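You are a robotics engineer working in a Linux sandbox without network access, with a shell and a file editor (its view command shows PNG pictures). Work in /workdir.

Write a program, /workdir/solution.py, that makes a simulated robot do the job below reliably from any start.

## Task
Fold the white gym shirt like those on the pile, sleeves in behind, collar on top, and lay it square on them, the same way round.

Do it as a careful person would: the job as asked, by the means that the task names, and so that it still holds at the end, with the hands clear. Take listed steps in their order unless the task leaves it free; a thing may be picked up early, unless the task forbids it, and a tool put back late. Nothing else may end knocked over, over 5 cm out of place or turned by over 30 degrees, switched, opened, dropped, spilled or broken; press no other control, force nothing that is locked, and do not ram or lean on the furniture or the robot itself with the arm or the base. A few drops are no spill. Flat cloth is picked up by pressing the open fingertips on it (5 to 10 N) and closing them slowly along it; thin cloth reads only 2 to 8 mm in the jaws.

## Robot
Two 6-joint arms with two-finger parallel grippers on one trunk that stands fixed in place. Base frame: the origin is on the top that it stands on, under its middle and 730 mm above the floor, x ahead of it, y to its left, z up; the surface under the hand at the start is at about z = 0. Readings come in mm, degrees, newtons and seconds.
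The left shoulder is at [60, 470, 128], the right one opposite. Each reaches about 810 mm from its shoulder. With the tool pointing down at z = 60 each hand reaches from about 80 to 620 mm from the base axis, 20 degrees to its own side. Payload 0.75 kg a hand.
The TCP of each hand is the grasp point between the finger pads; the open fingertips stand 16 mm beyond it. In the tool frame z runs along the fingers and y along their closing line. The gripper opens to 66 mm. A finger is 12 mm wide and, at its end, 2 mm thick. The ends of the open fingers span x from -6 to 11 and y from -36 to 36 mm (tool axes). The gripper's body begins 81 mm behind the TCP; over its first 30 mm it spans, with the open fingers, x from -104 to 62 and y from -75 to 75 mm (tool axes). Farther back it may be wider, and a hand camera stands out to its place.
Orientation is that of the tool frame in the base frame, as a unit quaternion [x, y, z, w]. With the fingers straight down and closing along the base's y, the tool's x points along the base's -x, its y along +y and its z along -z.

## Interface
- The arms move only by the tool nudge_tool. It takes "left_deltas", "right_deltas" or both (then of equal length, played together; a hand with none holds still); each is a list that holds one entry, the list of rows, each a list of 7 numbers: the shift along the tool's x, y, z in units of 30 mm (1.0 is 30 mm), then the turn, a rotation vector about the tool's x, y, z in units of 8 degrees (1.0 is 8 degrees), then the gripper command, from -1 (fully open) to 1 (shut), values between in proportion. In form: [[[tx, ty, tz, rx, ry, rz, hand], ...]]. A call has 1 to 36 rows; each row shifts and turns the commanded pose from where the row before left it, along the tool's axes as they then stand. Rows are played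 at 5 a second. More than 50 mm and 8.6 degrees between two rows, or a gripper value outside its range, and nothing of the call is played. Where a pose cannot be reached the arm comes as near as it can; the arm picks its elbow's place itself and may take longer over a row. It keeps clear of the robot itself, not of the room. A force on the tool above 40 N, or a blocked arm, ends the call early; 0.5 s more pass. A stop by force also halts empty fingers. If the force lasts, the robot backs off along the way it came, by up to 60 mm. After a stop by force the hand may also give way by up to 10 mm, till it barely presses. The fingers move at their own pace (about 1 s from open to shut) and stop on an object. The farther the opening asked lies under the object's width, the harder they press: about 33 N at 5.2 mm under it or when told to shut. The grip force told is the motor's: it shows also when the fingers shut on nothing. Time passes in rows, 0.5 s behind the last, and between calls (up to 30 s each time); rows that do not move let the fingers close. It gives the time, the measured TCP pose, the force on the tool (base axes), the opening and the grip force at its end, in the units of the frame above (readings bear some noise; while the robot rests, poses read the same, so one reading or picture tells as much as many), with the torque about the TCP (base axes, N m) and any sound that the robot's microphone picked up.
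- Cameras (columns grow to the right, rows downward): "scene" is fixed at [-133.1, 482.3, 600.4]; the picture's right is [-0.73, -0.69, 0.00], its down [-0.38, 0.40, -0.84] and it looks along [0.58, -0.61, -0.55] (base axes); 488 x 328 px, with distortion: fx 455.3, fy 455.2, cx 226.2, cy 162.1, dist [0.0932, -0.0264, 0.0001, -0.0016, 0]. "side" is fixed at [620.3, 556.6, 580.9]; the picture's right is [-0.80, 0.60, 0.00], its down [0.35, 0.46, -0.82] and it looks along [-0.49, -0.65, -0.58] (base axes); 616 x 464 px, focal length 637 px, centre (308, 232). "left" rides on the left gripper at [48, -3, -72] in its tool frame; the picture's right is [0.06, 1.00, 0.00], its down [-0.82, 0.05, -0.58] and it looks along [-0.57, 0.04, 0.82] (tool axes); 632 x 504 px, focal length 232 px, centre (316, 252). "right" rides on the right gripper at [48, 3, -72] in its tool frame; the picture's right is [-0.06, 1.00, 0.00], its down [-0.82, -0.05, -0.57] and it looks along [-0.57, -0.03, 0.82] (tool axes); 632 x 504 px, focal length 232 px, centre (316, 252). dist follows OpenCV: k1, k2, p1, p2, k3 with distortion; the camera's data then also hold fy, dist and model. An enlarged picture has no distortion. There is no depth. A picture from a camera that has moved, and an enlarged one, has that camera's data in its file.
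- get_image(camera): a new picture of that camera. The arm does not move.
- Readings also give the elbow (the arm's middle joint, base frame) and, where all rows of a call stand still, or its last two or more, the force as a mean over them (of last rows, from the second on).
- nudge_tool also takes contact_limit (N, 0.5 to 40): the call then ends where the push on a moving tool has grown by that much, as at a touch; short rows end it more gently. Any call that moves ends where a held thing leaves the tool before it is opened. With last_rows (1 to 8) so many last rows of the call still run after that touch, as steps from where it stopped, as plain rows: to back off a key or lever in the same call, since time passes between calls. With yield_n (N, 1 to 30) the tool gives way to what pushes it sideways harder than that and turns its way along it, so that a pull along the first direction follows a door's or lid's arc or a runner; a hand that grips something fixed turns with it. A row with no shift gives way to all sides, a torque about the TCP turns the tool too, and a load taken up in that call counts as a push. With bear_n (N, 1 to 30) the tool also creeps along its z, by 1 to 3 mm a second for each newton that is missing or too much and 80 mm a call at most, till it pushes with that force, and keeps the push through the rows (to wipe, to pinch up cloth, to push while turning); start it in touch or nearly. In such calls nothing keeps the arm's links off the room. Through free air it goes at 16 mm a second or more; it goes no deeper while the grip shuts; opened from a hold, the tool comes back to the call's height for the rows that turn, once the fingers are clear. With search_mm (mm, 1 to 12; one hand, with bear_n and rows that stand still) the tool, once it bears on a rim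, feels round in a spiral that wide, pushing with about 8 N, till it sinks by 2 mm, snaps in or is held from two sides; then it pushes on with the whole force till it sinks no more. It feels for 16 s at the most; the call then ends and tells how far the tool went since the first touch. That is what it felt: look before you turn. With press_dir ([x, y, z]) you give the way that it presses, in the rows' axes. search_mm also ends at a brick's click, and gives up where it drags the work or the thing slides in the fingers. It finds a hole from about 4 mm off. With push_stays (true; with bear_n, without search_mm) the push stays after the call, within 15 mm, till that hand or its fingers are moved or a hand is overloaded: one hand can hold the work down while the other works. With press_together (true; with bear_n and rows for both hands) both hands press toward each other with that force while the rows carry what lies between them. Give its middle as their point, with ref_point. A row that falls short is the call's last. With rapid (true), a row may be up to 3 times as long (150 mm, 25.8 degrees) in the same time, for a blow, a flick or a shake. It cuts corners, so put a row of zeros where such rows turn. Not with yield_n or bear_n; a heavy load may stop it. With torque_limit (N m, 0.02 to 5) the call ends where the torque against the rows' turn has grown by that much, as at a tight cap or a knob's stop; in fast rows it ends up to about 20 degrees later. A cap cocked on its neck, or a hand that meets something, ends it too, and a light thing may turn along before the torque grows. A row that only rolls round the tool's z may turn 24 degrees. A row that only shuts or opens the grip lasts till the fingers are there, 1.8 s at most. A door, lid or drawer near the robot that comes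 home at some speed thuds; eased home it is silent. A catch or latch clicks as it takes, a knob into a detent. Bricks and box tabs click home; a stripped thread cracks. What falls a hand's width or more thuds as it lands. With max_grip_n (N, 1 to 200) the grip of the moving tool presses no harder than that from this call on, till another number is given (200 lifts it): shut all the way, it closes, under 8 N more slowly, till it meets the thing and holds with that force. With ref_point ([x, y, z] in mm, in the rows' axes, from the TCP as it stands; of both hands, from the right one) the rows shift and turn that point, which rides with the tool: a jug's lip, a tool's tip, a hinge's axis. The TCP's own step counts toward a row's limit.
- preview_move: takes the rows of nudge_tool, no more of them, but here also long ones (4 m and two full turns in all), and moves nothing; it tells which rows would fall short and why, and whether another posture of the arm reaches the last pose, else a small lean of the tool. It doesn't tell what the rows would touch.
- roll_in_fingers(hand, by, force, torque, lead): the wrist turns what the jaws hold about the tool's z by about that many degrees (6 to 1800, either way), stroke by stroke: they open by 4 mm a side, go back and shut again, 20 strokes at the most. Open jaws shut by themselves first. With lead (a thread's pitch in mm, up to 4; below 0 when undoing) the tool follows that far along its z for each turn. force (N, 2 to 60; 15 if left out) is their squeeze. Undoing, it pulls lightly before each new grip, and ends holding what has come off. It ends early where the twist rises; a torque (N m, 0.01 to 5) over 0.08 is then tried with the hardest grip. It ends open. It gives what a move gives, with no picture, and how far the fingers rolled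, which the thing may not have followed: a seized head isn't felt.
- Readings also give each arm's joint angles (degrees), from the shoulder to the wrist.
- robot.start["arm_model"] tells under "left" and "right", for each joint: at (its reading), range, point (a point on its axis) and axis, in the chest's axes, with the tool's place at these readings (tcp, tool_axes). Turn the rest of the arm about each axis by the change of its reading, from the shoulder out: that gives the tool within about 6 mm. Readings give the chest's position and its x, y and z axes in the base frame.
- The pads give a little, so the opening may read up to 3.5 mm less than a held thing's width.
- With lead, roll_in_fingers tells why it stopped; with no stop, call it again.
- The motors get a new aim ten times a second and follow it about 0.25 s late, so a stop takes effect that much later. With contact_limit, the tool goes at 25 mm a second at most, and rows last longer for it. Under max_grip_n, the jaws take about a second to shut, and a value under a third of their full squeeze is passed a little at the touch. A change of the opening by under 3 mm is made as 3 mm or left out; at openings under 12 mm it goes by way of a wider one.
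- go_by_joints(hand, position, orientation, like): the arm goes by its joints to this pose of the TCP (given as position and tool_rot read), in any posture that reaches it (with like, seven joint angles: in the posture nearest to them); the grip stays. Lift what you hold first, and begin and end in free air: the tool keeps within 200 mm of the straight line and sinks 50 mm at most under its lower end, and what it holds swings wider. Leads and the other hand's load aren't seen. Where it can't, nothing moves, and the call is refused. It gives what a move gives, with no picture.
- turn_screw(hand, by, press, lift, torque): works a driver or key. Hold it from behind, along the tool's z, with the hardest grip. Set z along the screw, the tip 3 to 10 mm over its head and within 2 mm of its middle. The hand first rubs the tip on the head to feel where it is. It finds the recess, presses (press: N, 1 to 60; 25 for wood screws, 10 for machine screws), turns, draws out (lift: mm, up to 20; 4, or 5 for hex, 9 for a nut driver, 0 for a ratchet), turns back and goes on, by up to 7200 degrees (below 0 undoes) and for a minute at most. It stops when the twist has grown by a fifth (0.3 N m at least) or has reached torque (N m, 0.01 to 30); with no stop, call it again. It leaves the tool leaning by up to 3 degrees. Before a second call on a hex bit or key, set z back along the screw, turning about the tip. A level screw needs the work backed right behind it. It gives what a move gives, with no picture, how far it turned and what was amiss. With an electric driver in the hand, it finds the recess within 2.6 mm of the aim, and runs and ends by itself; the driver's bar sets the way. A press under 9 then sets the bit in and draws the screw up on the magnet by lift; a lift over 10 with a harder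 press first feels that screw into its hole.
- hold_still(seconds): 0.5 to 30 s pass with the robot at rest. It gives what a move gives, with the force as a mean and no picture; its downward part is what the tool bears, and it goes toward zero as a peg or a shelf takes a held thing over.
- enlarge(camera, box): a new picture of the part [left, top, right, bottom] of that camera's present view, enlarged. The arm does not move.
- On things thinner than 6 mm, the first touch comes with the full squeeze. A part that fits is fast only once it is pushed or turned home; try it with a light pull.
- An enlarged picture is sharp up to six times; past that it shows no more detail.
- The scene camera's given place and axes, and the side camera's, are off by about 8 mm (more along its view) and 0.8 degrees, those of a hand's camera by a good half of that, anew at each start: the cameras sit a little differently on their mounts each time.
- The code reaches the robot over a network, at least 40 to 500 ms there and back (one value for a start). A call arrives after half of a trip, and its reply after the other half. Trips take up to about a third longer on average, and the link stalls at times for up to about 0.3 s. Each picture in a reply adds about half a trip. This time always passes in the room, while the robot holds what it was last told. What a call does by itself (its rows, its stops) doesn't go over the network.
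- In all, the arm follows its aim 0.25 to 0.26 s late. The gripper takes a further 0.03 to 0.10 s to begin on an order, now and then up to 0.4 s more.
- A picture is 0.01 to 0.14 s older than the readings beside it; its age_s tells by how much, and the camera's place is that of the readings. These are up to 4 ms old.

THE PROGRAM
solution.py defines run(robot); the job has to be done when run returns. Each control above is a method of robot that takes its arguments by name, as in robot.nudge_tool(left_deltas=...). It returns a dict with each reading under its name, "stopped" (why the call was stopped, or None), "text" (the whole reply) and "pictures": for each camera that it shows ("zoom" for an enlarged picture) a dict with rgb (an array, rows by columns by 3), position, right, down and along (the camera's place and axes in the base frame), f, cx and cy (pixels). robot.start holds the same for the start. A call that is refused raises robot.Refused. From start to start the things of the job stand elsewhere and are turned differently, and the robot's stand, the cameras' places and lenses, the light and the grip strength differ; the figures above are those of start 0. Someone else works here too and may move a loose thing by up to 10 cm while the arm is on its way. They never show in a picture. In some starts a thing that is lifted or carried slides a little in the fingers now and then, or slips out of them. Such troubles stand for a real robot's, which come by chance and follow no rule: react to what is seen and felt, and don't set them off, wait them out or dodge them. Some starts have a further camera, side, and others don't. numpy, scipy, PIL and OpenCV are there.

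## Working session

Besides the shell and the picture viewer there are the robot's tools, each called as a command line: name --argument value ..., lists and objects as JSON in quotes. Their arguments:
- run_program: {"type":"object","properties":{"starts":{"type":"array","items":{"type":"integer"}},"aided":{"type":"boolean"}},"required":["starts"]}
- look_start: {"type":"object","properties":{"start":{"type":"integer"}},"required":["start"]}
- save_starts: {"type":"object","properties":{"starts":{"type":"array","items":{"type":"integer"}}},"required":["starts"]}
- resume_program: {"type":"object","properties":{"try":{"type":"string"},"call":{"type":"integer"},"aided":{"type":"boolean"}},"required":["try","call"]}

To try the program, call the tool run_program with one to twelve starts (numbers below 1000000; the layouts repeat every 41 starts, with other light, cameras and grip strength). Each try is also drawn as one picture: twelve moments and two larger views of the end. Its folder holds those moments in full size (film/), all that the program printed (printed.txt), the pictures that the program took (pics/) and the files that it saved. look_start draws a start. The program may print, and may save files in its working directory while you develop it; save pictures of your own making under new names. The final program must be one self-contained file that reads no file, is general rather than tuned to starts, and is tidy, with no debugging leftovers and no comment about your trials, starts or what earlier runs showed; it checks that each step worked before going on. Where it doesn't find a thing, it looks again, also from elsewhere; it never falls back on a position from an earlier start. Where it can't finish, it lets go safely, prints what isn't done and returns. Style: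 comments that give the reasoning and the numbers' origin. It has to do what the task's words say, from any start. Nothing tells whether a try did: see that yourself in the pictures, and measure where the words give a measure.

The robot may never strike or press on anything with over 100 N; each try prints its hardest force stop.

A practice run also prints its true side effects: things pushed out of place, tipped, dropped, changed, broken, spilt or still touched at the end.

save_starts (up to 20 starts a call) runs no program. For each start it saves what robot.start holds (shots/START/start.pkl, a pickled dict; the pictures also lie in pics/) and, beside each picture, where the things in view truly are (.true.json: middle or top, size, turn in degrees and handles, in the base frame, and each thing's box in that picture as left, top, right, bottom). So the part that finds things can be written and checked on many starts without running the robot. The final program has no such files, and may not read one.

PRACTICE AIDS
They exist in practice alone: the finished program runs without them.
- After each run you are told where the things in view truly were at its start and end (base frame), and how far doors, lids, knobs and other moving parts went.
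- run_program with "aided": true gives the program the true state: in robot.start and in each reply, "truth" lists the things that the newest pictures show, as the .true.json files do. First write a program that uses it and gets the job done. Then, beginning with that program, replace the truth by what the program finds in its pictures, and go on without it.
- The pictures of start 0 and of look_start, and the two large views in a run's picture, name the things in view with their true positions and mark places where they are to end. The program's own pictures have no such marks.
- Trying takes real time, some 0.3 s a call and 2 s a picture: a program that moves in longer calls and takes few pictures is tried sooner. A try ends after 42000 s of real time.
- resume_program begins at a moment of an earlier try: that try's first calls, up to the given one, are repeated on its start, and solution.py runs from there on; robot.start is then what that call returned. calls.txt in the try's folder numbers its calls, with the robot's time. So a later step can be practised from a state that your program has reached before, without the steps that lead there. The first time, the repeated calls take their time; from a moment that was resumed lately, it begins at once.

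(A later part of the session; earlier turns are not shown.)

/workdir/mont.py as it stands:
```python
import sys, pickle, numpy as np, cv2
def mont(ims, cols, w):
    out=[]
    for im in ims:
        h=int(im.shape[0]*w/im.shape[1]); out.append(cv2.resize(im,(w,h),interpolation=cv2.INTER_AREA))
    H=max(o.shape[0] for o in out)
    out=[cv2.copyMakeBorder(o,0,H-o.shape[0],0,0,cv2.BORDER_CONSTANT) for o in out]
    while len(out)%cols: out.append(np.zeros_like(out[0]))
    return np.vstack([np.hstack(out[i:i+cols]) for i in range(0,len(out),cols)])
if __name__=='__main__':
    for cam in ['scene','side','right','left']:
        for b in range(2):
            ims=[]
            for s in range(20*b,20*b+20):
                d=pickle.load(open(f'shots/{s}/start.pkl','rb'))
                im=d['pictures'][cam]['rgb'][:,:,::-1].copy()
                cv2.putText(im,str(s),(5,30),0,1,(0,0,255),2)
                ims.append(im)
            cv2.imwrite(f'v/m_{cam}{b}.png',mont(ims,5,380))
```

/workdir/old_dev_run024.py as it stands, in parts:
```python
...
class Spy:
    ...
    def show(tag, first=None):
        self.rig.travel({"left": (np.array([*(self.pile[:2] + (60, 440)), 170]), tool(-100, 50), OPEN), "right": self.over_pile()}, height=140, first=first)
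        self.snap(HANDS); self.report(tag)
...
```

run_program --starts '[275784,609841,699887,676520,152431,33816,346830,557098,38233,562442,477255,753346]'

```text
start 275784: the program ran to its end; ended at 182 s after 119 calls; force stops 0; side effects: none; picture: runs/073_start275784/film.png
truly, at the start (base frame, mm): white gym shirt middle [374.0, 39.0, 2.0], its own corners (two of the hem, then the upper outer ends) [[105.0, -56.0, 2.0], [198.0, 264.0, 2.0], [555.0, 250.0, 3.0], [414.0, -235.0, 3.0]], the middle of its top edge [569.0, -17.0, 2.0], 100% lying open; folded gym shirt middle [363.0, -354.0, 31.0], turned -86.0 degrees; peg basket middle [312.0, 470.0, 35.0], turned -90.0 degrees; folded gym shirt middle [376.0, -359.0, 10.0], turned -89.0 degrees
truly, at the end (base frame, mm): white gym shirt middle [351.0, -352.0, 53.0], its own corners (two of the hem, then the upper outer ends) [[422.0, -306.0, 51.0], [430.0, -375.0, 50.0], [380.0, -294.0, 50.0], [392.0, -367.0, 52.0]], the middle of its top edge [471.0, -343.0, 43.0], 28% lying open; peg basket middle [312.0, 470.0, 35.0], turned -90.0 degrees; folded gym shirt middle [363.0, -354.0, 31.0], turned -86.0 degrees; folded gym shirt middle [376.0, -359.0, 10.0], turned -89.0 degrees
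The shirt lies folded on the pile.

start 609841: the program ran to its end; ended at 185 s after 119 calls; force stops 0; side effects: none; picture: runs/073_start609841/film.png
truly, at the start (base frame, mm): white gym shirt middle [379.0, 98.0, 2.0], its own corners (two of the hem, then the upper outer ends) [[151.0, -72.0, 2.0], [145.0, 260.0, 2.0], [490.0, 352.0, 3.0], [498.0, -152.0, 3.0]], the middle of its top edge [582.0, 102.0, 2.0], 100% lying open; folded gym shirt middle [291.0, -322.0, 31.0], turned -115.0 degrees; folded gym shirt middle [295.0, -328.0, 10.0], turned -118.0 degrees; peg basket middle [362.0, 520.0, 35.0], turned -90.0 degrees
truly, at the end (base frame, mm): white gym shirt middle [278.0, -317.0, 54.0], its own corners (two of the hem, then the upper outer ends) [[369.0, -327.0, 52.0], [335.0, -379.0, 51.0], [303.0, -312.0, 46.0], [287.0, -386.0, 58.0]], the middle of its top edge [380.0, -372.0, 43.0], 28% lying open; folded gym shirt middle [291.0, -322.0, 31.0], turned -115.0 degrees; folded gym shirt middle [295.0, -328.0, 10.0], turned -118.0 degrees; peg basket middle [362.0, 520.0, 35.0], turned -90.0 degrees
The shirt lies folded on the pile.

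start 699887: the program ran to its end; ended at 177 s after 119 calls; force stops 0; side effects: none; picture: runs/073_start699887/film.png
truly, at the start (base frame, mm): white gym shirt middle [290.0, 126.0, 2.0], its own corners (two of the hem, then the upper outer ends) [[83.0, -70.0, 2.0], [38.0, 260.0, 2.0], [370.0, 391.0, 3.0], [437.0, -109.0, 3.0]], the middle of its top edge [491.0, 153.0, 2.0], 100% lying open; peg basket middle [312.0, 570.0, 35.0], turned -90.0 degrees; folded gym shirt middle [139.0, -260.0, 31.0], turned -98.0 degrees; folded gym shirt middle [148.0, -276.0, 10.0], turned -101.0 degrees
truly, at the end (base frame, mm): white gym shirt middle [133.0, -255.0, 54.0], its own corners (two of the hem, then the upper outer ends) [[224.0, -228.0, 49.0], [202.0, -300.0, 50.0], [144.0, -247.0, 47.0], [156.0, -315.0, 55.0]], the middle of its top edge [256.0, -263.0, 42.0], 28% lying open; folded gym shirt middle [139.0, -260.0, 31.0], turned -98.0 degrees; folded gym shirt middle [148.0, -276.0, 10.0], turned -101.0 degrees; peg basket middle [312.0, 570.0, 35.0], turned -90.0 degrees
The shirt lies folded on the pile.

start 676520: the program ran to its end; ended at 171 s after 124 calls; force stops 0; side effects: none; picture: runs/073_start676520/film.png
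truly, at the start (base frame, mm): white gym shirt middle [344.0, 62.0, 2.0], its own corners (two of the hem, then the upper outer ends) [[106.0, -95.0, 2.0], [120.0, 238.0, 2.0], [470.0, 309.0, 3.0], [448.0, -195.0, 3.0]], the middle of its top edge [547.0, 53.0, 2.0], 100% lying open; folded gym shirt middle [274.0, -377.0, 31.0], turned -79.0 degrees; folded gym shirt middle [288.0, -376.0, 10.0], turned -82.0 degrees; peg basket middle [362.0, 520.0, 35.0], turned -90.0 degrees
truly, at the end (base frame, mm): white gym shirt middle [269.0, -380.0, 53.0], its own corners (two of the hem, then the upper outer ends) [[345.0, -335.0, 51.0], [354.0, -395.0, 50.0], [284.0, -396.0, 46.0], [315.0, -428.0, 55.0]], the middle of its top edge [380.0, -355.0, 43.0], 27% lying open; folded gym shirt middle [274.0, -377.0, 31.0], turned -79.0 degrees; peg basket middle [362.0, 520.0, 35.0], turned -90.0 degrees; folded gym shirt middle [288.0, -376.0, 10.0], turned -82.0 degrees
The shirt lies folded on the pile.

start 152431: the program ran to its end; ended at 183 s after 119 calls; force stops 0; side effects: none; picture: runs/073_start152431/film.png
truly, at the start (base frame, mm): white gym shirt middle [378.0, 128.0, 2.0], its own corners (two of the hem, then the upper outer ends) [[140.0, -30.0, 2.0], [153.0, 303.0, 2.0], [503.0, 376.0, 3.0], [483.0, -129.0, 3.0]], the middle of its top edge [581.0, 120.0, 2.0], 100% lying open; folded gym shirt middle [211.0, -167.0, 31.0], turned -68.0 degrees; folded gym shirt middle [224.0, -169.0, 10.0], turned -71.0 degrees; peg basket middle [362.0, 570.0, 35.0], turned -90.0 degrees
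truly, at the end (base frame, mm): white gym shirt middle [206.0, -178.0, 53.0], its own corners (two of the hem, then the upper outer ends) [[282.0, -138.0, 52.0], [290.0, -197.0, 51.0], [236.0, -117.0, 51.0], [259.0, -197.0, 53.0]], the middle of its top edge [311.0, -141.0, 43.0], 28% lying open; folded gym shirt middle [211.0, -167.0, 31.0], turned -68.0 degrees; folded gym shirt middle [224.0, -169.0, 10.0], turned -71.0 degrees; peg basket middle [362.0, 570.0, 35.0], turned -90.0 degrees
The shirt lies folded on the pile.

start 33816: the program ran to its end; ended at 162 s after 122 calls; force stops 0; side effects: none; picture: runs/073_start33816/film.png
truly, at the start (base frame, mm): white gym shirt middle [380.0, 185.0, 2.0], its own corners (two of the hem, then the upper outer ends) [[195.0, -33.0, 2.0], [115.0, 290.0, 2.0], [431.0, 457.0, 3.0], [552.0, -33.0, 3.0]], the middle of its top edge [577.0, 233.0, 2.0], 100% lying open; peg basket middle [312.0, 570.0, 35.0], turned -90.0 degrees; folded gym shirt middle [168.0, -194.0, 31.0], turned -120.0 degrees; folded gym shirt middle [171.0, -202.0, 10.0], turned -122.0 degrees
truly, at the end (base frame, mm): white gym shirt middle [160.0, -195.0, 53.0], its own corners (two of the hem, then the upper outer ends) [[244.0, -223.0, 51.0], [209.0, -279.0, 50.0], [178.0, -214.0, 48.0], [169.0, -248.0, 54.0]], the middle of its top edge [254.0, -251.0, 43.0], 28% lying open; folded gym shirt middle [172.0, -201.0, 31.0], turned -118.0 degrees; folded gym shirt middle [173.0, -206.0, 10.0], turned -123.0 degrees; peg basket middle [312.0, 570.0, 35.0], turned -90.0 degrees
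The shirt lies folded on the pile.

start 346830: the program ran to its end; ended at 154 s after 117 calls; force stops 0; side effects: none; picture: runs/073_start346830/film.png
truly, at the start (base frame, mm): white gym shirt middle [416.0, 111.0, 2.0], its own corners (two of the hem, then the upper outer ends) [[136.0, 55.0, 2.0], [273.0, 359.0, 2.0], [624.0, 294.0, 3.0], [416.0, -166.0, 3.0]], the middle of its top edge [600.0, 28.0, 2.0], 100% lying open; folded gym shirt middle [178.0, -245.0, 31.0], turned -94.0 degrees; folded gym shirt middle [188.0, -257.0, 10.0], turned -97.0 degrees; peg basket middle [362.0, 520.0, 35.0], turned -90.0 degrees
truly, at the end (base frame, mm): white gym shirt middle [166.0, -239.0, 54.0], its own corners (two of the hem, then the upper outer ends) [[252.0, -220.0, 51.0], [252.0, -278.0, 51.0], [174.0, -231.0, 47.0], [206.0, -291.0, 55.0]], the middle of its top edge [276.0, -255.0, 43.0], 27% lying open; folded gym shirt middle [178.0, -245.0, 31.0], turned -94.0 degrees; folded gym shirt middle [188.0, -257.0, 10.0], turned -97.0 degrees; peg basket middle [362.0, 520.0, 35.0], turned -90.0 degrees
The shirt lies folded on the pile.

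start 557098: the program ran to its end; ended at 175 s after 126 calls; force stops 0; side effects: none; picture: runs/073_start557098/film.png
truly, at the start (base frame, mm): white gym shirt middle [421.0, 177.0, 2.0], its own corners (two of the hem, then the upper outer ends) [[168.0, 45.0, 2.0], [216.0, 375.0, 2.0], [571.0, 411.0, 3.0], [499.0, -89.0, 3.0]], the middle of its top edge [622.0, 148.0, 2.0], 100% lying open; peg basket middle [362.0, 570.0, 35.0], turned -90.0 degrees; folded gym shirt middle [396.0, -267.0, 31.0], turned -108.0 degrees; folded gym shirt middle [402.0, -277.0, 10.0], turned -110.0 degrees
truly, at the end (base frame, mm): white gym shirt middle [393.0, -264.0, 54.0], its own corners (two of the hem, then the upper outer ends) [[486.0, -271.0, 52.0], [469.0, -316.0, 51.0], [408.0, -284.0, 47.0], [412.0, -325.0, 56.0]], the middle of its top edge [501.0, -297.0, 43.0], 27% lying open; folded gym shirt middle [395.0, -267.0, 31.0], turned -108.0 degrees; folded gym shirt middle [402.0, -276.0, 10.0], turned -110.0 degrees; peg basket middle [362.0, 570.0, 35.0], turned -90.0 degrees
The shirt lies folded on the pile.

start 38233: the program ran to its end; ended at 155 s after 119 calls; force stops 0; side effects: none; picture: runs/073_start38233/film.png
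truly, at the start (base frame, mm): white gym shirt middle [356.0, 144.0, 2.0], its own corners (two of the hem, then the upper outer ends) [[94.0, 31.0, 2.0], [166.0, 356.0, 2.0], [522.0, 365.0, 3.0], [414.0, -127.0, 3.0]], the middle of its top edge [554.0, 100.0, 2.0], 100% lying open; folded gym shirt middle [298.0, -245.0, 31.0], turned -100.0 degrees; folded gym shirt middle [306.0, -259.0, 10.0], turned -102.0 degrees; peg basket middle [362.0, 570.0, 35.0], turned -90.0 degrees
truly, at the end (base frame, mm): white gym shirt middle [290.0, -245.0, 54.0], its own corners (two of the hem, then the upper outer ends) [[389.0, -240.0, 52.0], [377.0, -287.0, 51.0], [265.0, -231.0, 47.0], [318.0, -291.0, 55.0]], the middle of its top edge [403.0, -263.0, 43.0], 27% lying open; folded gym shirt middle [297.0, -245.0, 31.0], turned -100.0 degrees; folded gym shirt middle [306.0, -259.0, 10.0], turned -102.0 degrees; peg basket middle [362.0, 570.0, 35.0], turned -90.0 degrees
The shirt lies folded on the pile.

start 562442: the program ran to its end; ended at 169 s after 119 calls; force stops 0; side effects: none; picture: runs/073_start562442/film.png
truly, at the start (base frame, mm): white gym shirt middle [424.0, 106.0, 2.0], its own corners (two of the hem, then the upper outer ends) [[171.0, -25.0, 2.0], [219.0, 304.0, 2.0], [574.0, 339.0, 3.0], [501.0, -160.0, 3.0]], the middle of its top edge [625.0, 77.0, 2.0], 100% lying open; peg basket middle [362.0, 520.0, 35.0], turned -90.0 degrees; folded gym shirt middle [276.0, -285.0, 31.0], turned -98.0 degrees; folded gym shirt middle [284.0, -300.0, 10.0], turned -101.0 degrees
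truly, at the end (base frame, mm): white gym shirt middle [272.0, -283.0, 54.0], its own corners (two of the hem, then the upper outer ends) [[351.0, -266.0, 50.0], [349.0, -329.0, 50.0], [319.0, -234.0, 51.0], [321.0, -309.0, 51.0]], the middle of its top edge [381.0, -318.0, 43.0], 27% lying open; folded gym shirt middle [273.0, -285.0, 31.0], turned -98.0 degrees; folded gym shirt middle [284.0, -300.0, 10.0], turned -101.0 degrees; peg basket middle [362.0, 520.0, 35.0], turned -90.0 degrees
The shirt lies folded on the pile.

start 477255: the program ran to its end; ended at 177 s after 119 calls; force stops 0; side effects: none; picture: runs/073_start477255/film.png
truly, at the start (base frame, mm): white gym shirt middle [319.0, 147.0, 2.0], its own corners (two of the hem, then the upper outer ends) [[70.0, 9.0, 2.0], [108.0, 339.0, 2.0], [462.0, 385.0, 3.0], [404.0, -117.0, 3.0]], the middle of its top edge [521.0, 124.0, 2.0], 100% lying open; folded gym shirt middle [331.0, -289.0, 31.0], turned -74.0 degrees; folded gym shirt middle [345.0, -288.0, 10.0], turned -77.0 degrees; peg basket middle [312.0, 520.0, 35.0], turned -90.0 degrees
truly, at the end (base frame, mm): white gym shirt middle [320.0, -294.0, 54.0], its own corners (two of the hem, then the upper outer ends) [[383.0, -239.0, 51.0], [395.0, -311.0, 51.0], [344.0, -247.0, 51.0], [374.0, -338.0, 57.0]], the middle of its top edge [440.0, -262.0, 43.0], 29% lying open; folded gym shirt middle [331.0, -289.0, 31.0], turned -74.0 degrees; peg basket middle [312.0, 520.0, 35.0], turned -90.0 degrees; folded gym shirt middle [345.0, -288.0, 10.0], turned -77.0 degrees
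The shirt lies folded on the pile.

start 753346: the program ran to its end; ended at 153 s after 119 calls; force stops 0; side effects: none; picture: runs/073_start753346/film.png
truly, at the start (base frame, mm): white gym shirt middle [365.0, 170.0, 2.0], its own corners (two of the hem, then the upper outer ends) [[207.0, -67.0, 2.0], [89.0, 245.0, 2.0], [383.0, 447.0, 3.0], [561.0, -26.0, 3.0]], the middle of its top edge [555.0, 242.0, 2.0], 100% lying open; folded gym shirt middle [259.0, -235.0, 31.0], turned -82.0 degrees; folded gym shirt middle [273.0, -236.0, 10.0], turned -84.0 degrees; peg basket middle [312.0, 570.0, 35.0], turned -90.0 degrees
truly, at the end (base frame, mm): white gym shirt middle [251.0, -237.0, 53.0], its own corners (two of the hem, then the upper outer ends) [[323.0, -199.0, 50.0], [331.0, -263.0, 49.0], [288.0, -184.0, 53.0], [303.0, -278.0, 58.0]], the middle of its top edge [366.0, -227.0, 43.0], 28% lying open; folded gym shirt middle [259.0, -235.0, 31.0], turned -82.0 degrees; folded gym shirt middle [273.0, -236.0, 10.0], turned -84.0 degrees; peg basket middle [312.0, 570.0, 35.0], turned -90.0 degrees
The shirt lies folded on the pile.
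```

save_starts --starts '[275784,609841,699887,676520,152431,33816,346830,557098,38233,562442,477255,753346]'

```text
shots/275784: start.pkl, pics/000_scene.true.json, pics/000_right.true.json, pics/000_left.true.json, pics/000_side.true.json
shots/609841: start.pkl, pics/000_scene.true.json, pics/000_right.true.json, pics/000_left.true.json, pics/000_side.true.json
shots/699887: start.pkl, pics/000_scene.true.json, pics/000_right.true.json, pics/000_left.true.json, pics/000_side.true.json
shots/676520: start.pkl, pics/000_scene.true.json, pics/000_right.true.json, pics/000_left.true.json, pics/000_side.true.json
shots/152431: start.pkl, pics/000_scene.true.json, pics/000_right.true.json, pics/000_left.true.json, pics/000_side.true.json
shots/33816: start.pkl, pics/000_scene.true.json, pics/000_right.true.json, pics/000_left.true.json, pics/000_side.true.json
shots/346830: start.pkl, pics/000_scene.true.json, pics/000_right.true.json, pics/000_left.true.json, pics/000_side.true.json
shots/557098: start.pkl, pics/000_scene.true.json, pics/000_right.true.json, pics/000_left.true.json, pics/000_side.true.json
shots/38233: start.pkl, pics/000_scene.true.json, pics/000_right.true.json, pics/000_left.true.json, pics/000_side.true.json
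shots/562442: start.pkl, pics/000_scene.true.json, pics/000_right.true.json, pics/000_left.true.json, pics/000_side.true.json
shots/477255: start.pkl, pics/000_scene.true.json, pics/000_right.true.json, pics/000_left.true.json, pics/000_side.true.json
shots/753346: start.pkl, pics/000_scene.true.json, pics/000_right.true.json, pics/000_left.true.json, pics/000_side.true.json
```

```bash
cd /workdir && cmp solution.py final_073.py && cmp solution.py runs/073_start753346/solution.py && echo same; timeout 300 python3 meas.py 073; grep -c "DEV\|open(" solution.py; for s in 33816 557098 676520; do echo $s; awk '{print substr($4,1,1)}' runs/073_start$s/calls.txt | tr -d '\n'; echo; done; echo normal; awk '{print substr($4,1,1)}' runs/073_start38233/calls.txt | tr -d '\n'
```

```text
same
073_start152431 size 242 x 200 past collar/left/near/right   4  -4  10  16 The shirt lies folded on the pile.
073_start275784 size 241 x 189 past collar/left/near/right   4   4   8  -4 The shirt lies folded on the pile.
073_start33816 size 232 x 204 past collar/left/near/right  -6   4   8  12 The shirt lies folded on the pile.
073_start346830 size 227 x 192 past collar/left/near/right  -8   4   6  -2 The shirt lies folded on the pile.
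073_start38233 size 230 x 193 past collar/left/near/right   0   2   0   2 The shirt lies folded on the pile.
073_start477255 size 247 x 191 past collar/left/near/right   8  -2  10   4 The shirt lies folded on the pile.
073_start557098 size 233 x 188 past collar/left/near/right   6   2  -2  -4 The shirt lies folded on the pile.
073_start562442 size 240 x 186 past collar/left/near/right  10   2   2  -6 The shirt lies folded on the pile.
073_start609841 size 238 x 195 past collar/left/near/right  -0   0  10   6 The shirt lies folded on the pile.
073_start676520 size 235 x 189 past collar/left/near/right   4   2   2  -2 The shirt lies folded on the pile.
073_start699887 size 239 x 190 past collar/left/near/right   8   4   2  -4 The shirt lies folded on the pile.
073_start753346 size 240 x 203 past collar/left/near/right   6   4   4  10 The shirt lies folded on the pile.
0
33816
nggnggnggnggnggnggnggnnnnggnggnnnnnnggnggnnnnnnggngnggnnnnggnggnnnnnnnnnggnnnnnggnngngnnnngngngnnnnpngngngngngngngngnnppng
557098
nggnggnggnggnggnggnggnnnnggnggnnnnnnggnggnnnnnnggngnggnnnnggnggnnnnnnggnnnnnggnngngnnnngngngnnnngngngnnnnpngngngngngngngnnppng
676520
nggnggnggnggnggnggnggnnnnggnggnnnnnnggnggnnnnnnggngnggnnnnggnggnnnnnnggnnnnnggnngngnnnngngngnnnnppngngngngngngngngnnpppppnng
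normal
nggnggnggnggnggnggnggnnnnggnggnnnnnnggnggnnnnnnggngnggnnnnggnggnnnnnnggnnnnnggnngngnnnngngngnnnnpngngngngngngngngnnppng
```

View /workdir/v/show.png

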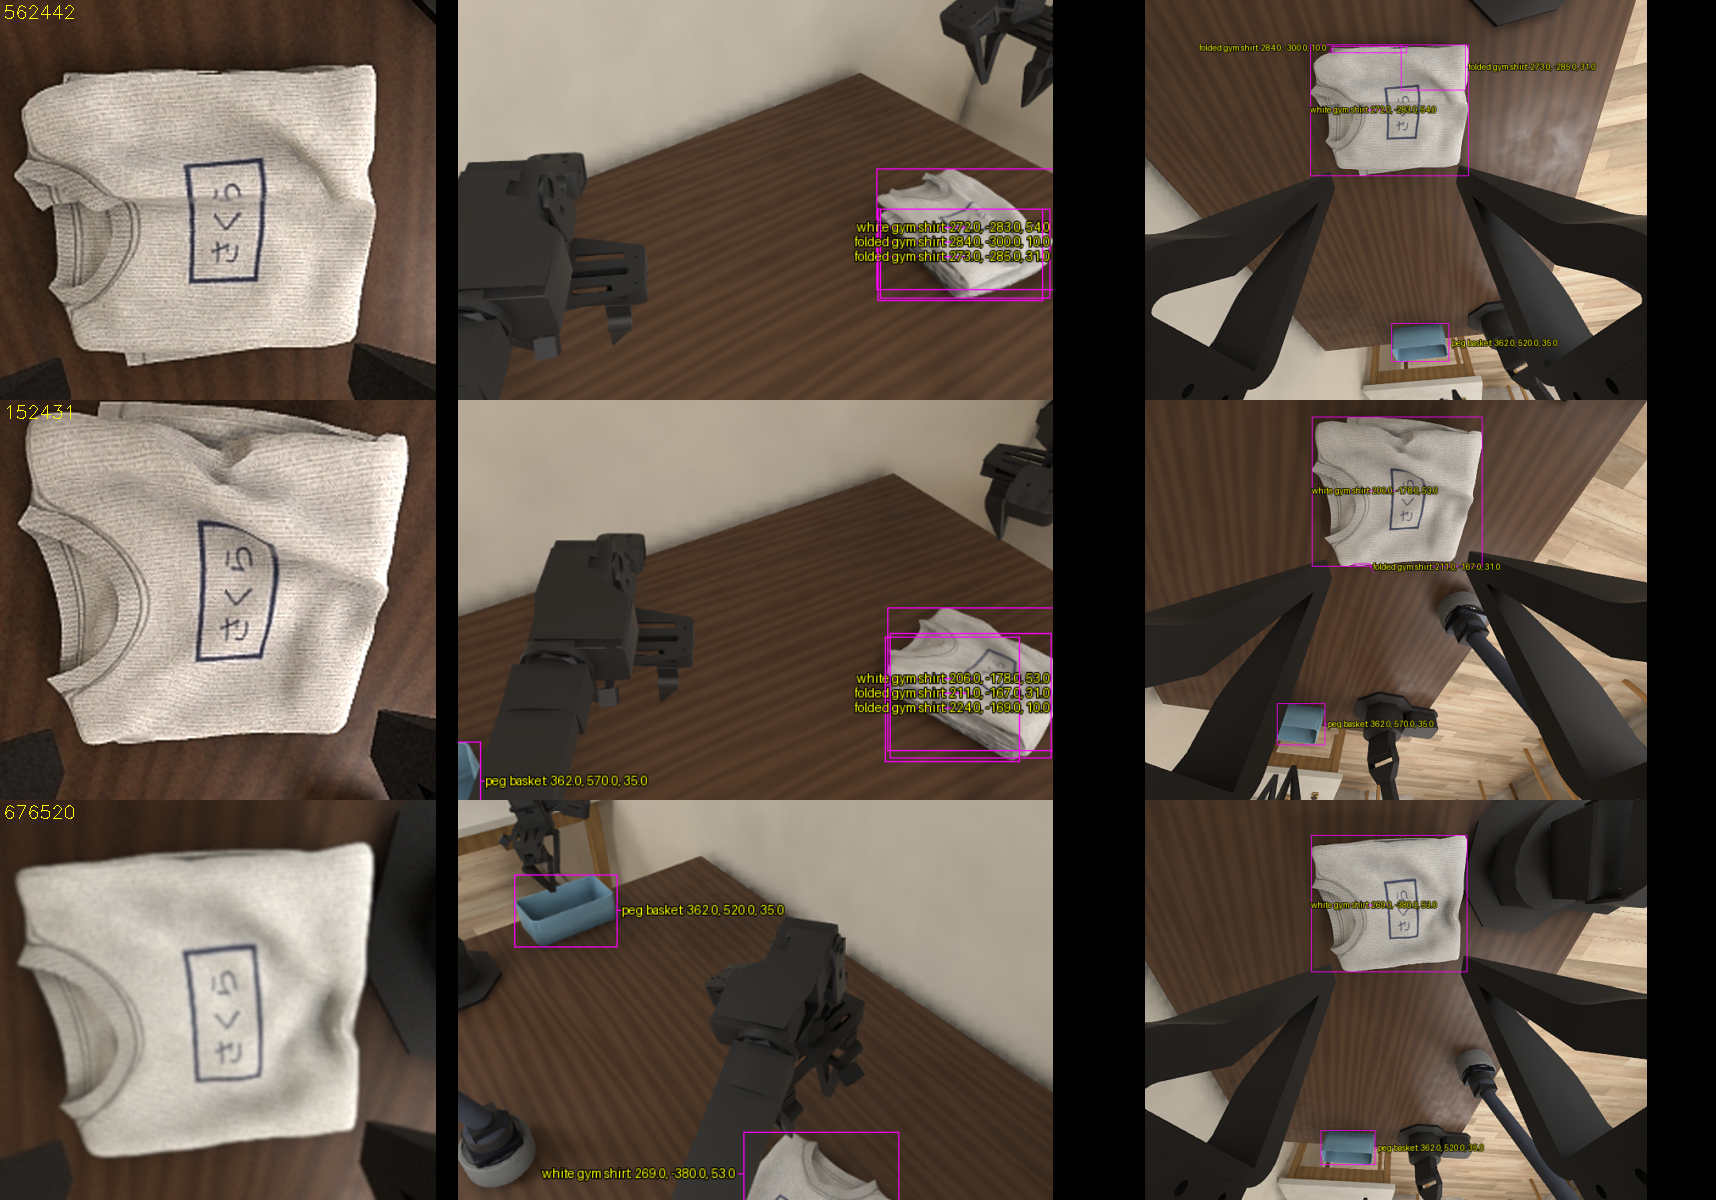

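```bash
cd /workdir && python3 - <<'EOF'
import cv2,glob,numpy as np,json,os
rows=[]
for s in (562442,152431,676520):
    d=f'runs/073_start{s}'; print(s,sorted(os.listdir(d+'/film'))[-4:])
    f=sorted(glob.glob(d+'/pics/*_right.png'))[-1]; im=cv2.imread(f).astype(float)
    im=np.clip(im*235/np.percentile(im,97),0,255)/255; im=(255*im**1.2).astype(np.uint8)[20:240,200:440]
    a=cv2.resize(im,(436,400),interpolation=cv2.INTER_CUBIC); cv2.putText(a,str(s),(3,18),0,0.6,(0,255,255),1)
    film=cv2.imread(d+'/film.png'); b=film[600:1000]
    rows.append(np.hstack([a,b]))
cv2.imwrite('v/show.png',np.vstack(rows))
EOF
```

```text
562442 ['08_115s.png', '09_137s.png', '10_154s.png', '11_169s.png']
152431 ['08_126s.png', '09_152s.png', '10_170s.png', '11_183s.png']
676520 ['08_119s.png', '09_141s.png', '10_157s.png', '11_171s.png']
```

View /workdir/v/show.png

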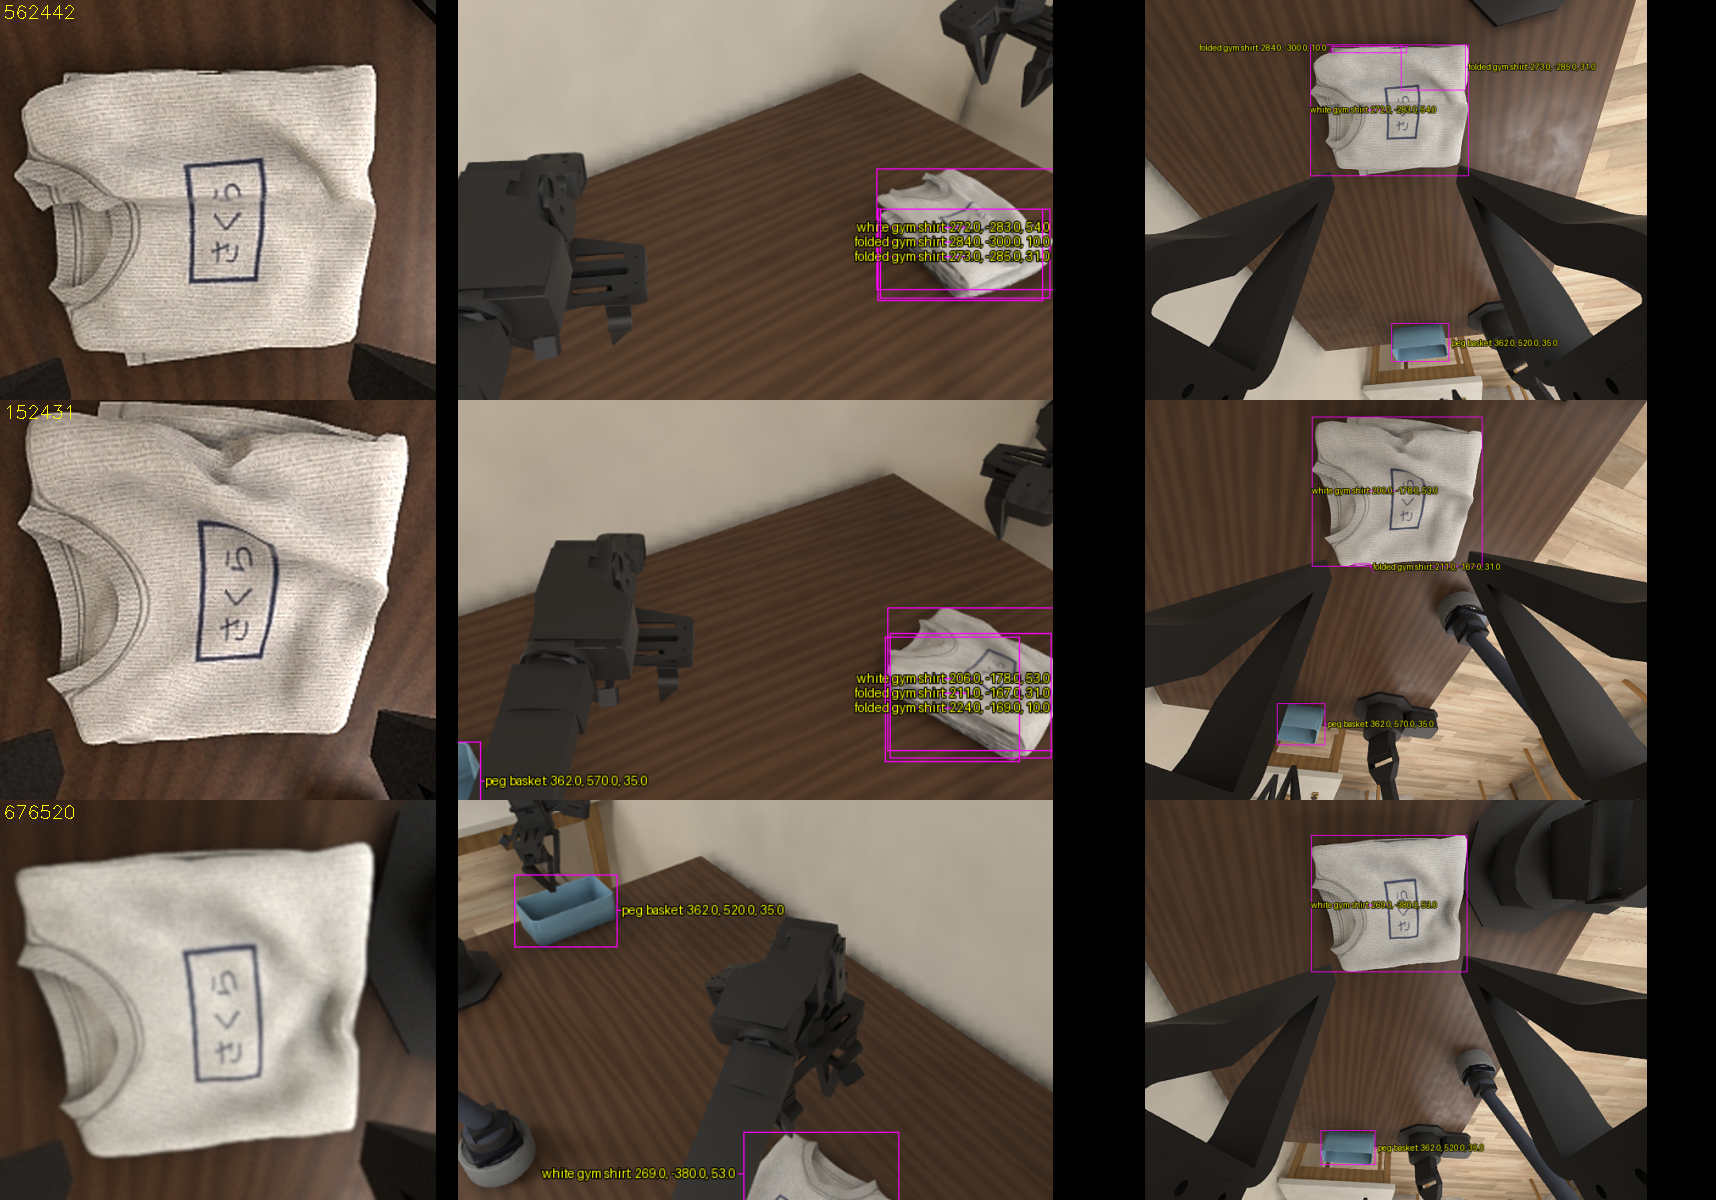

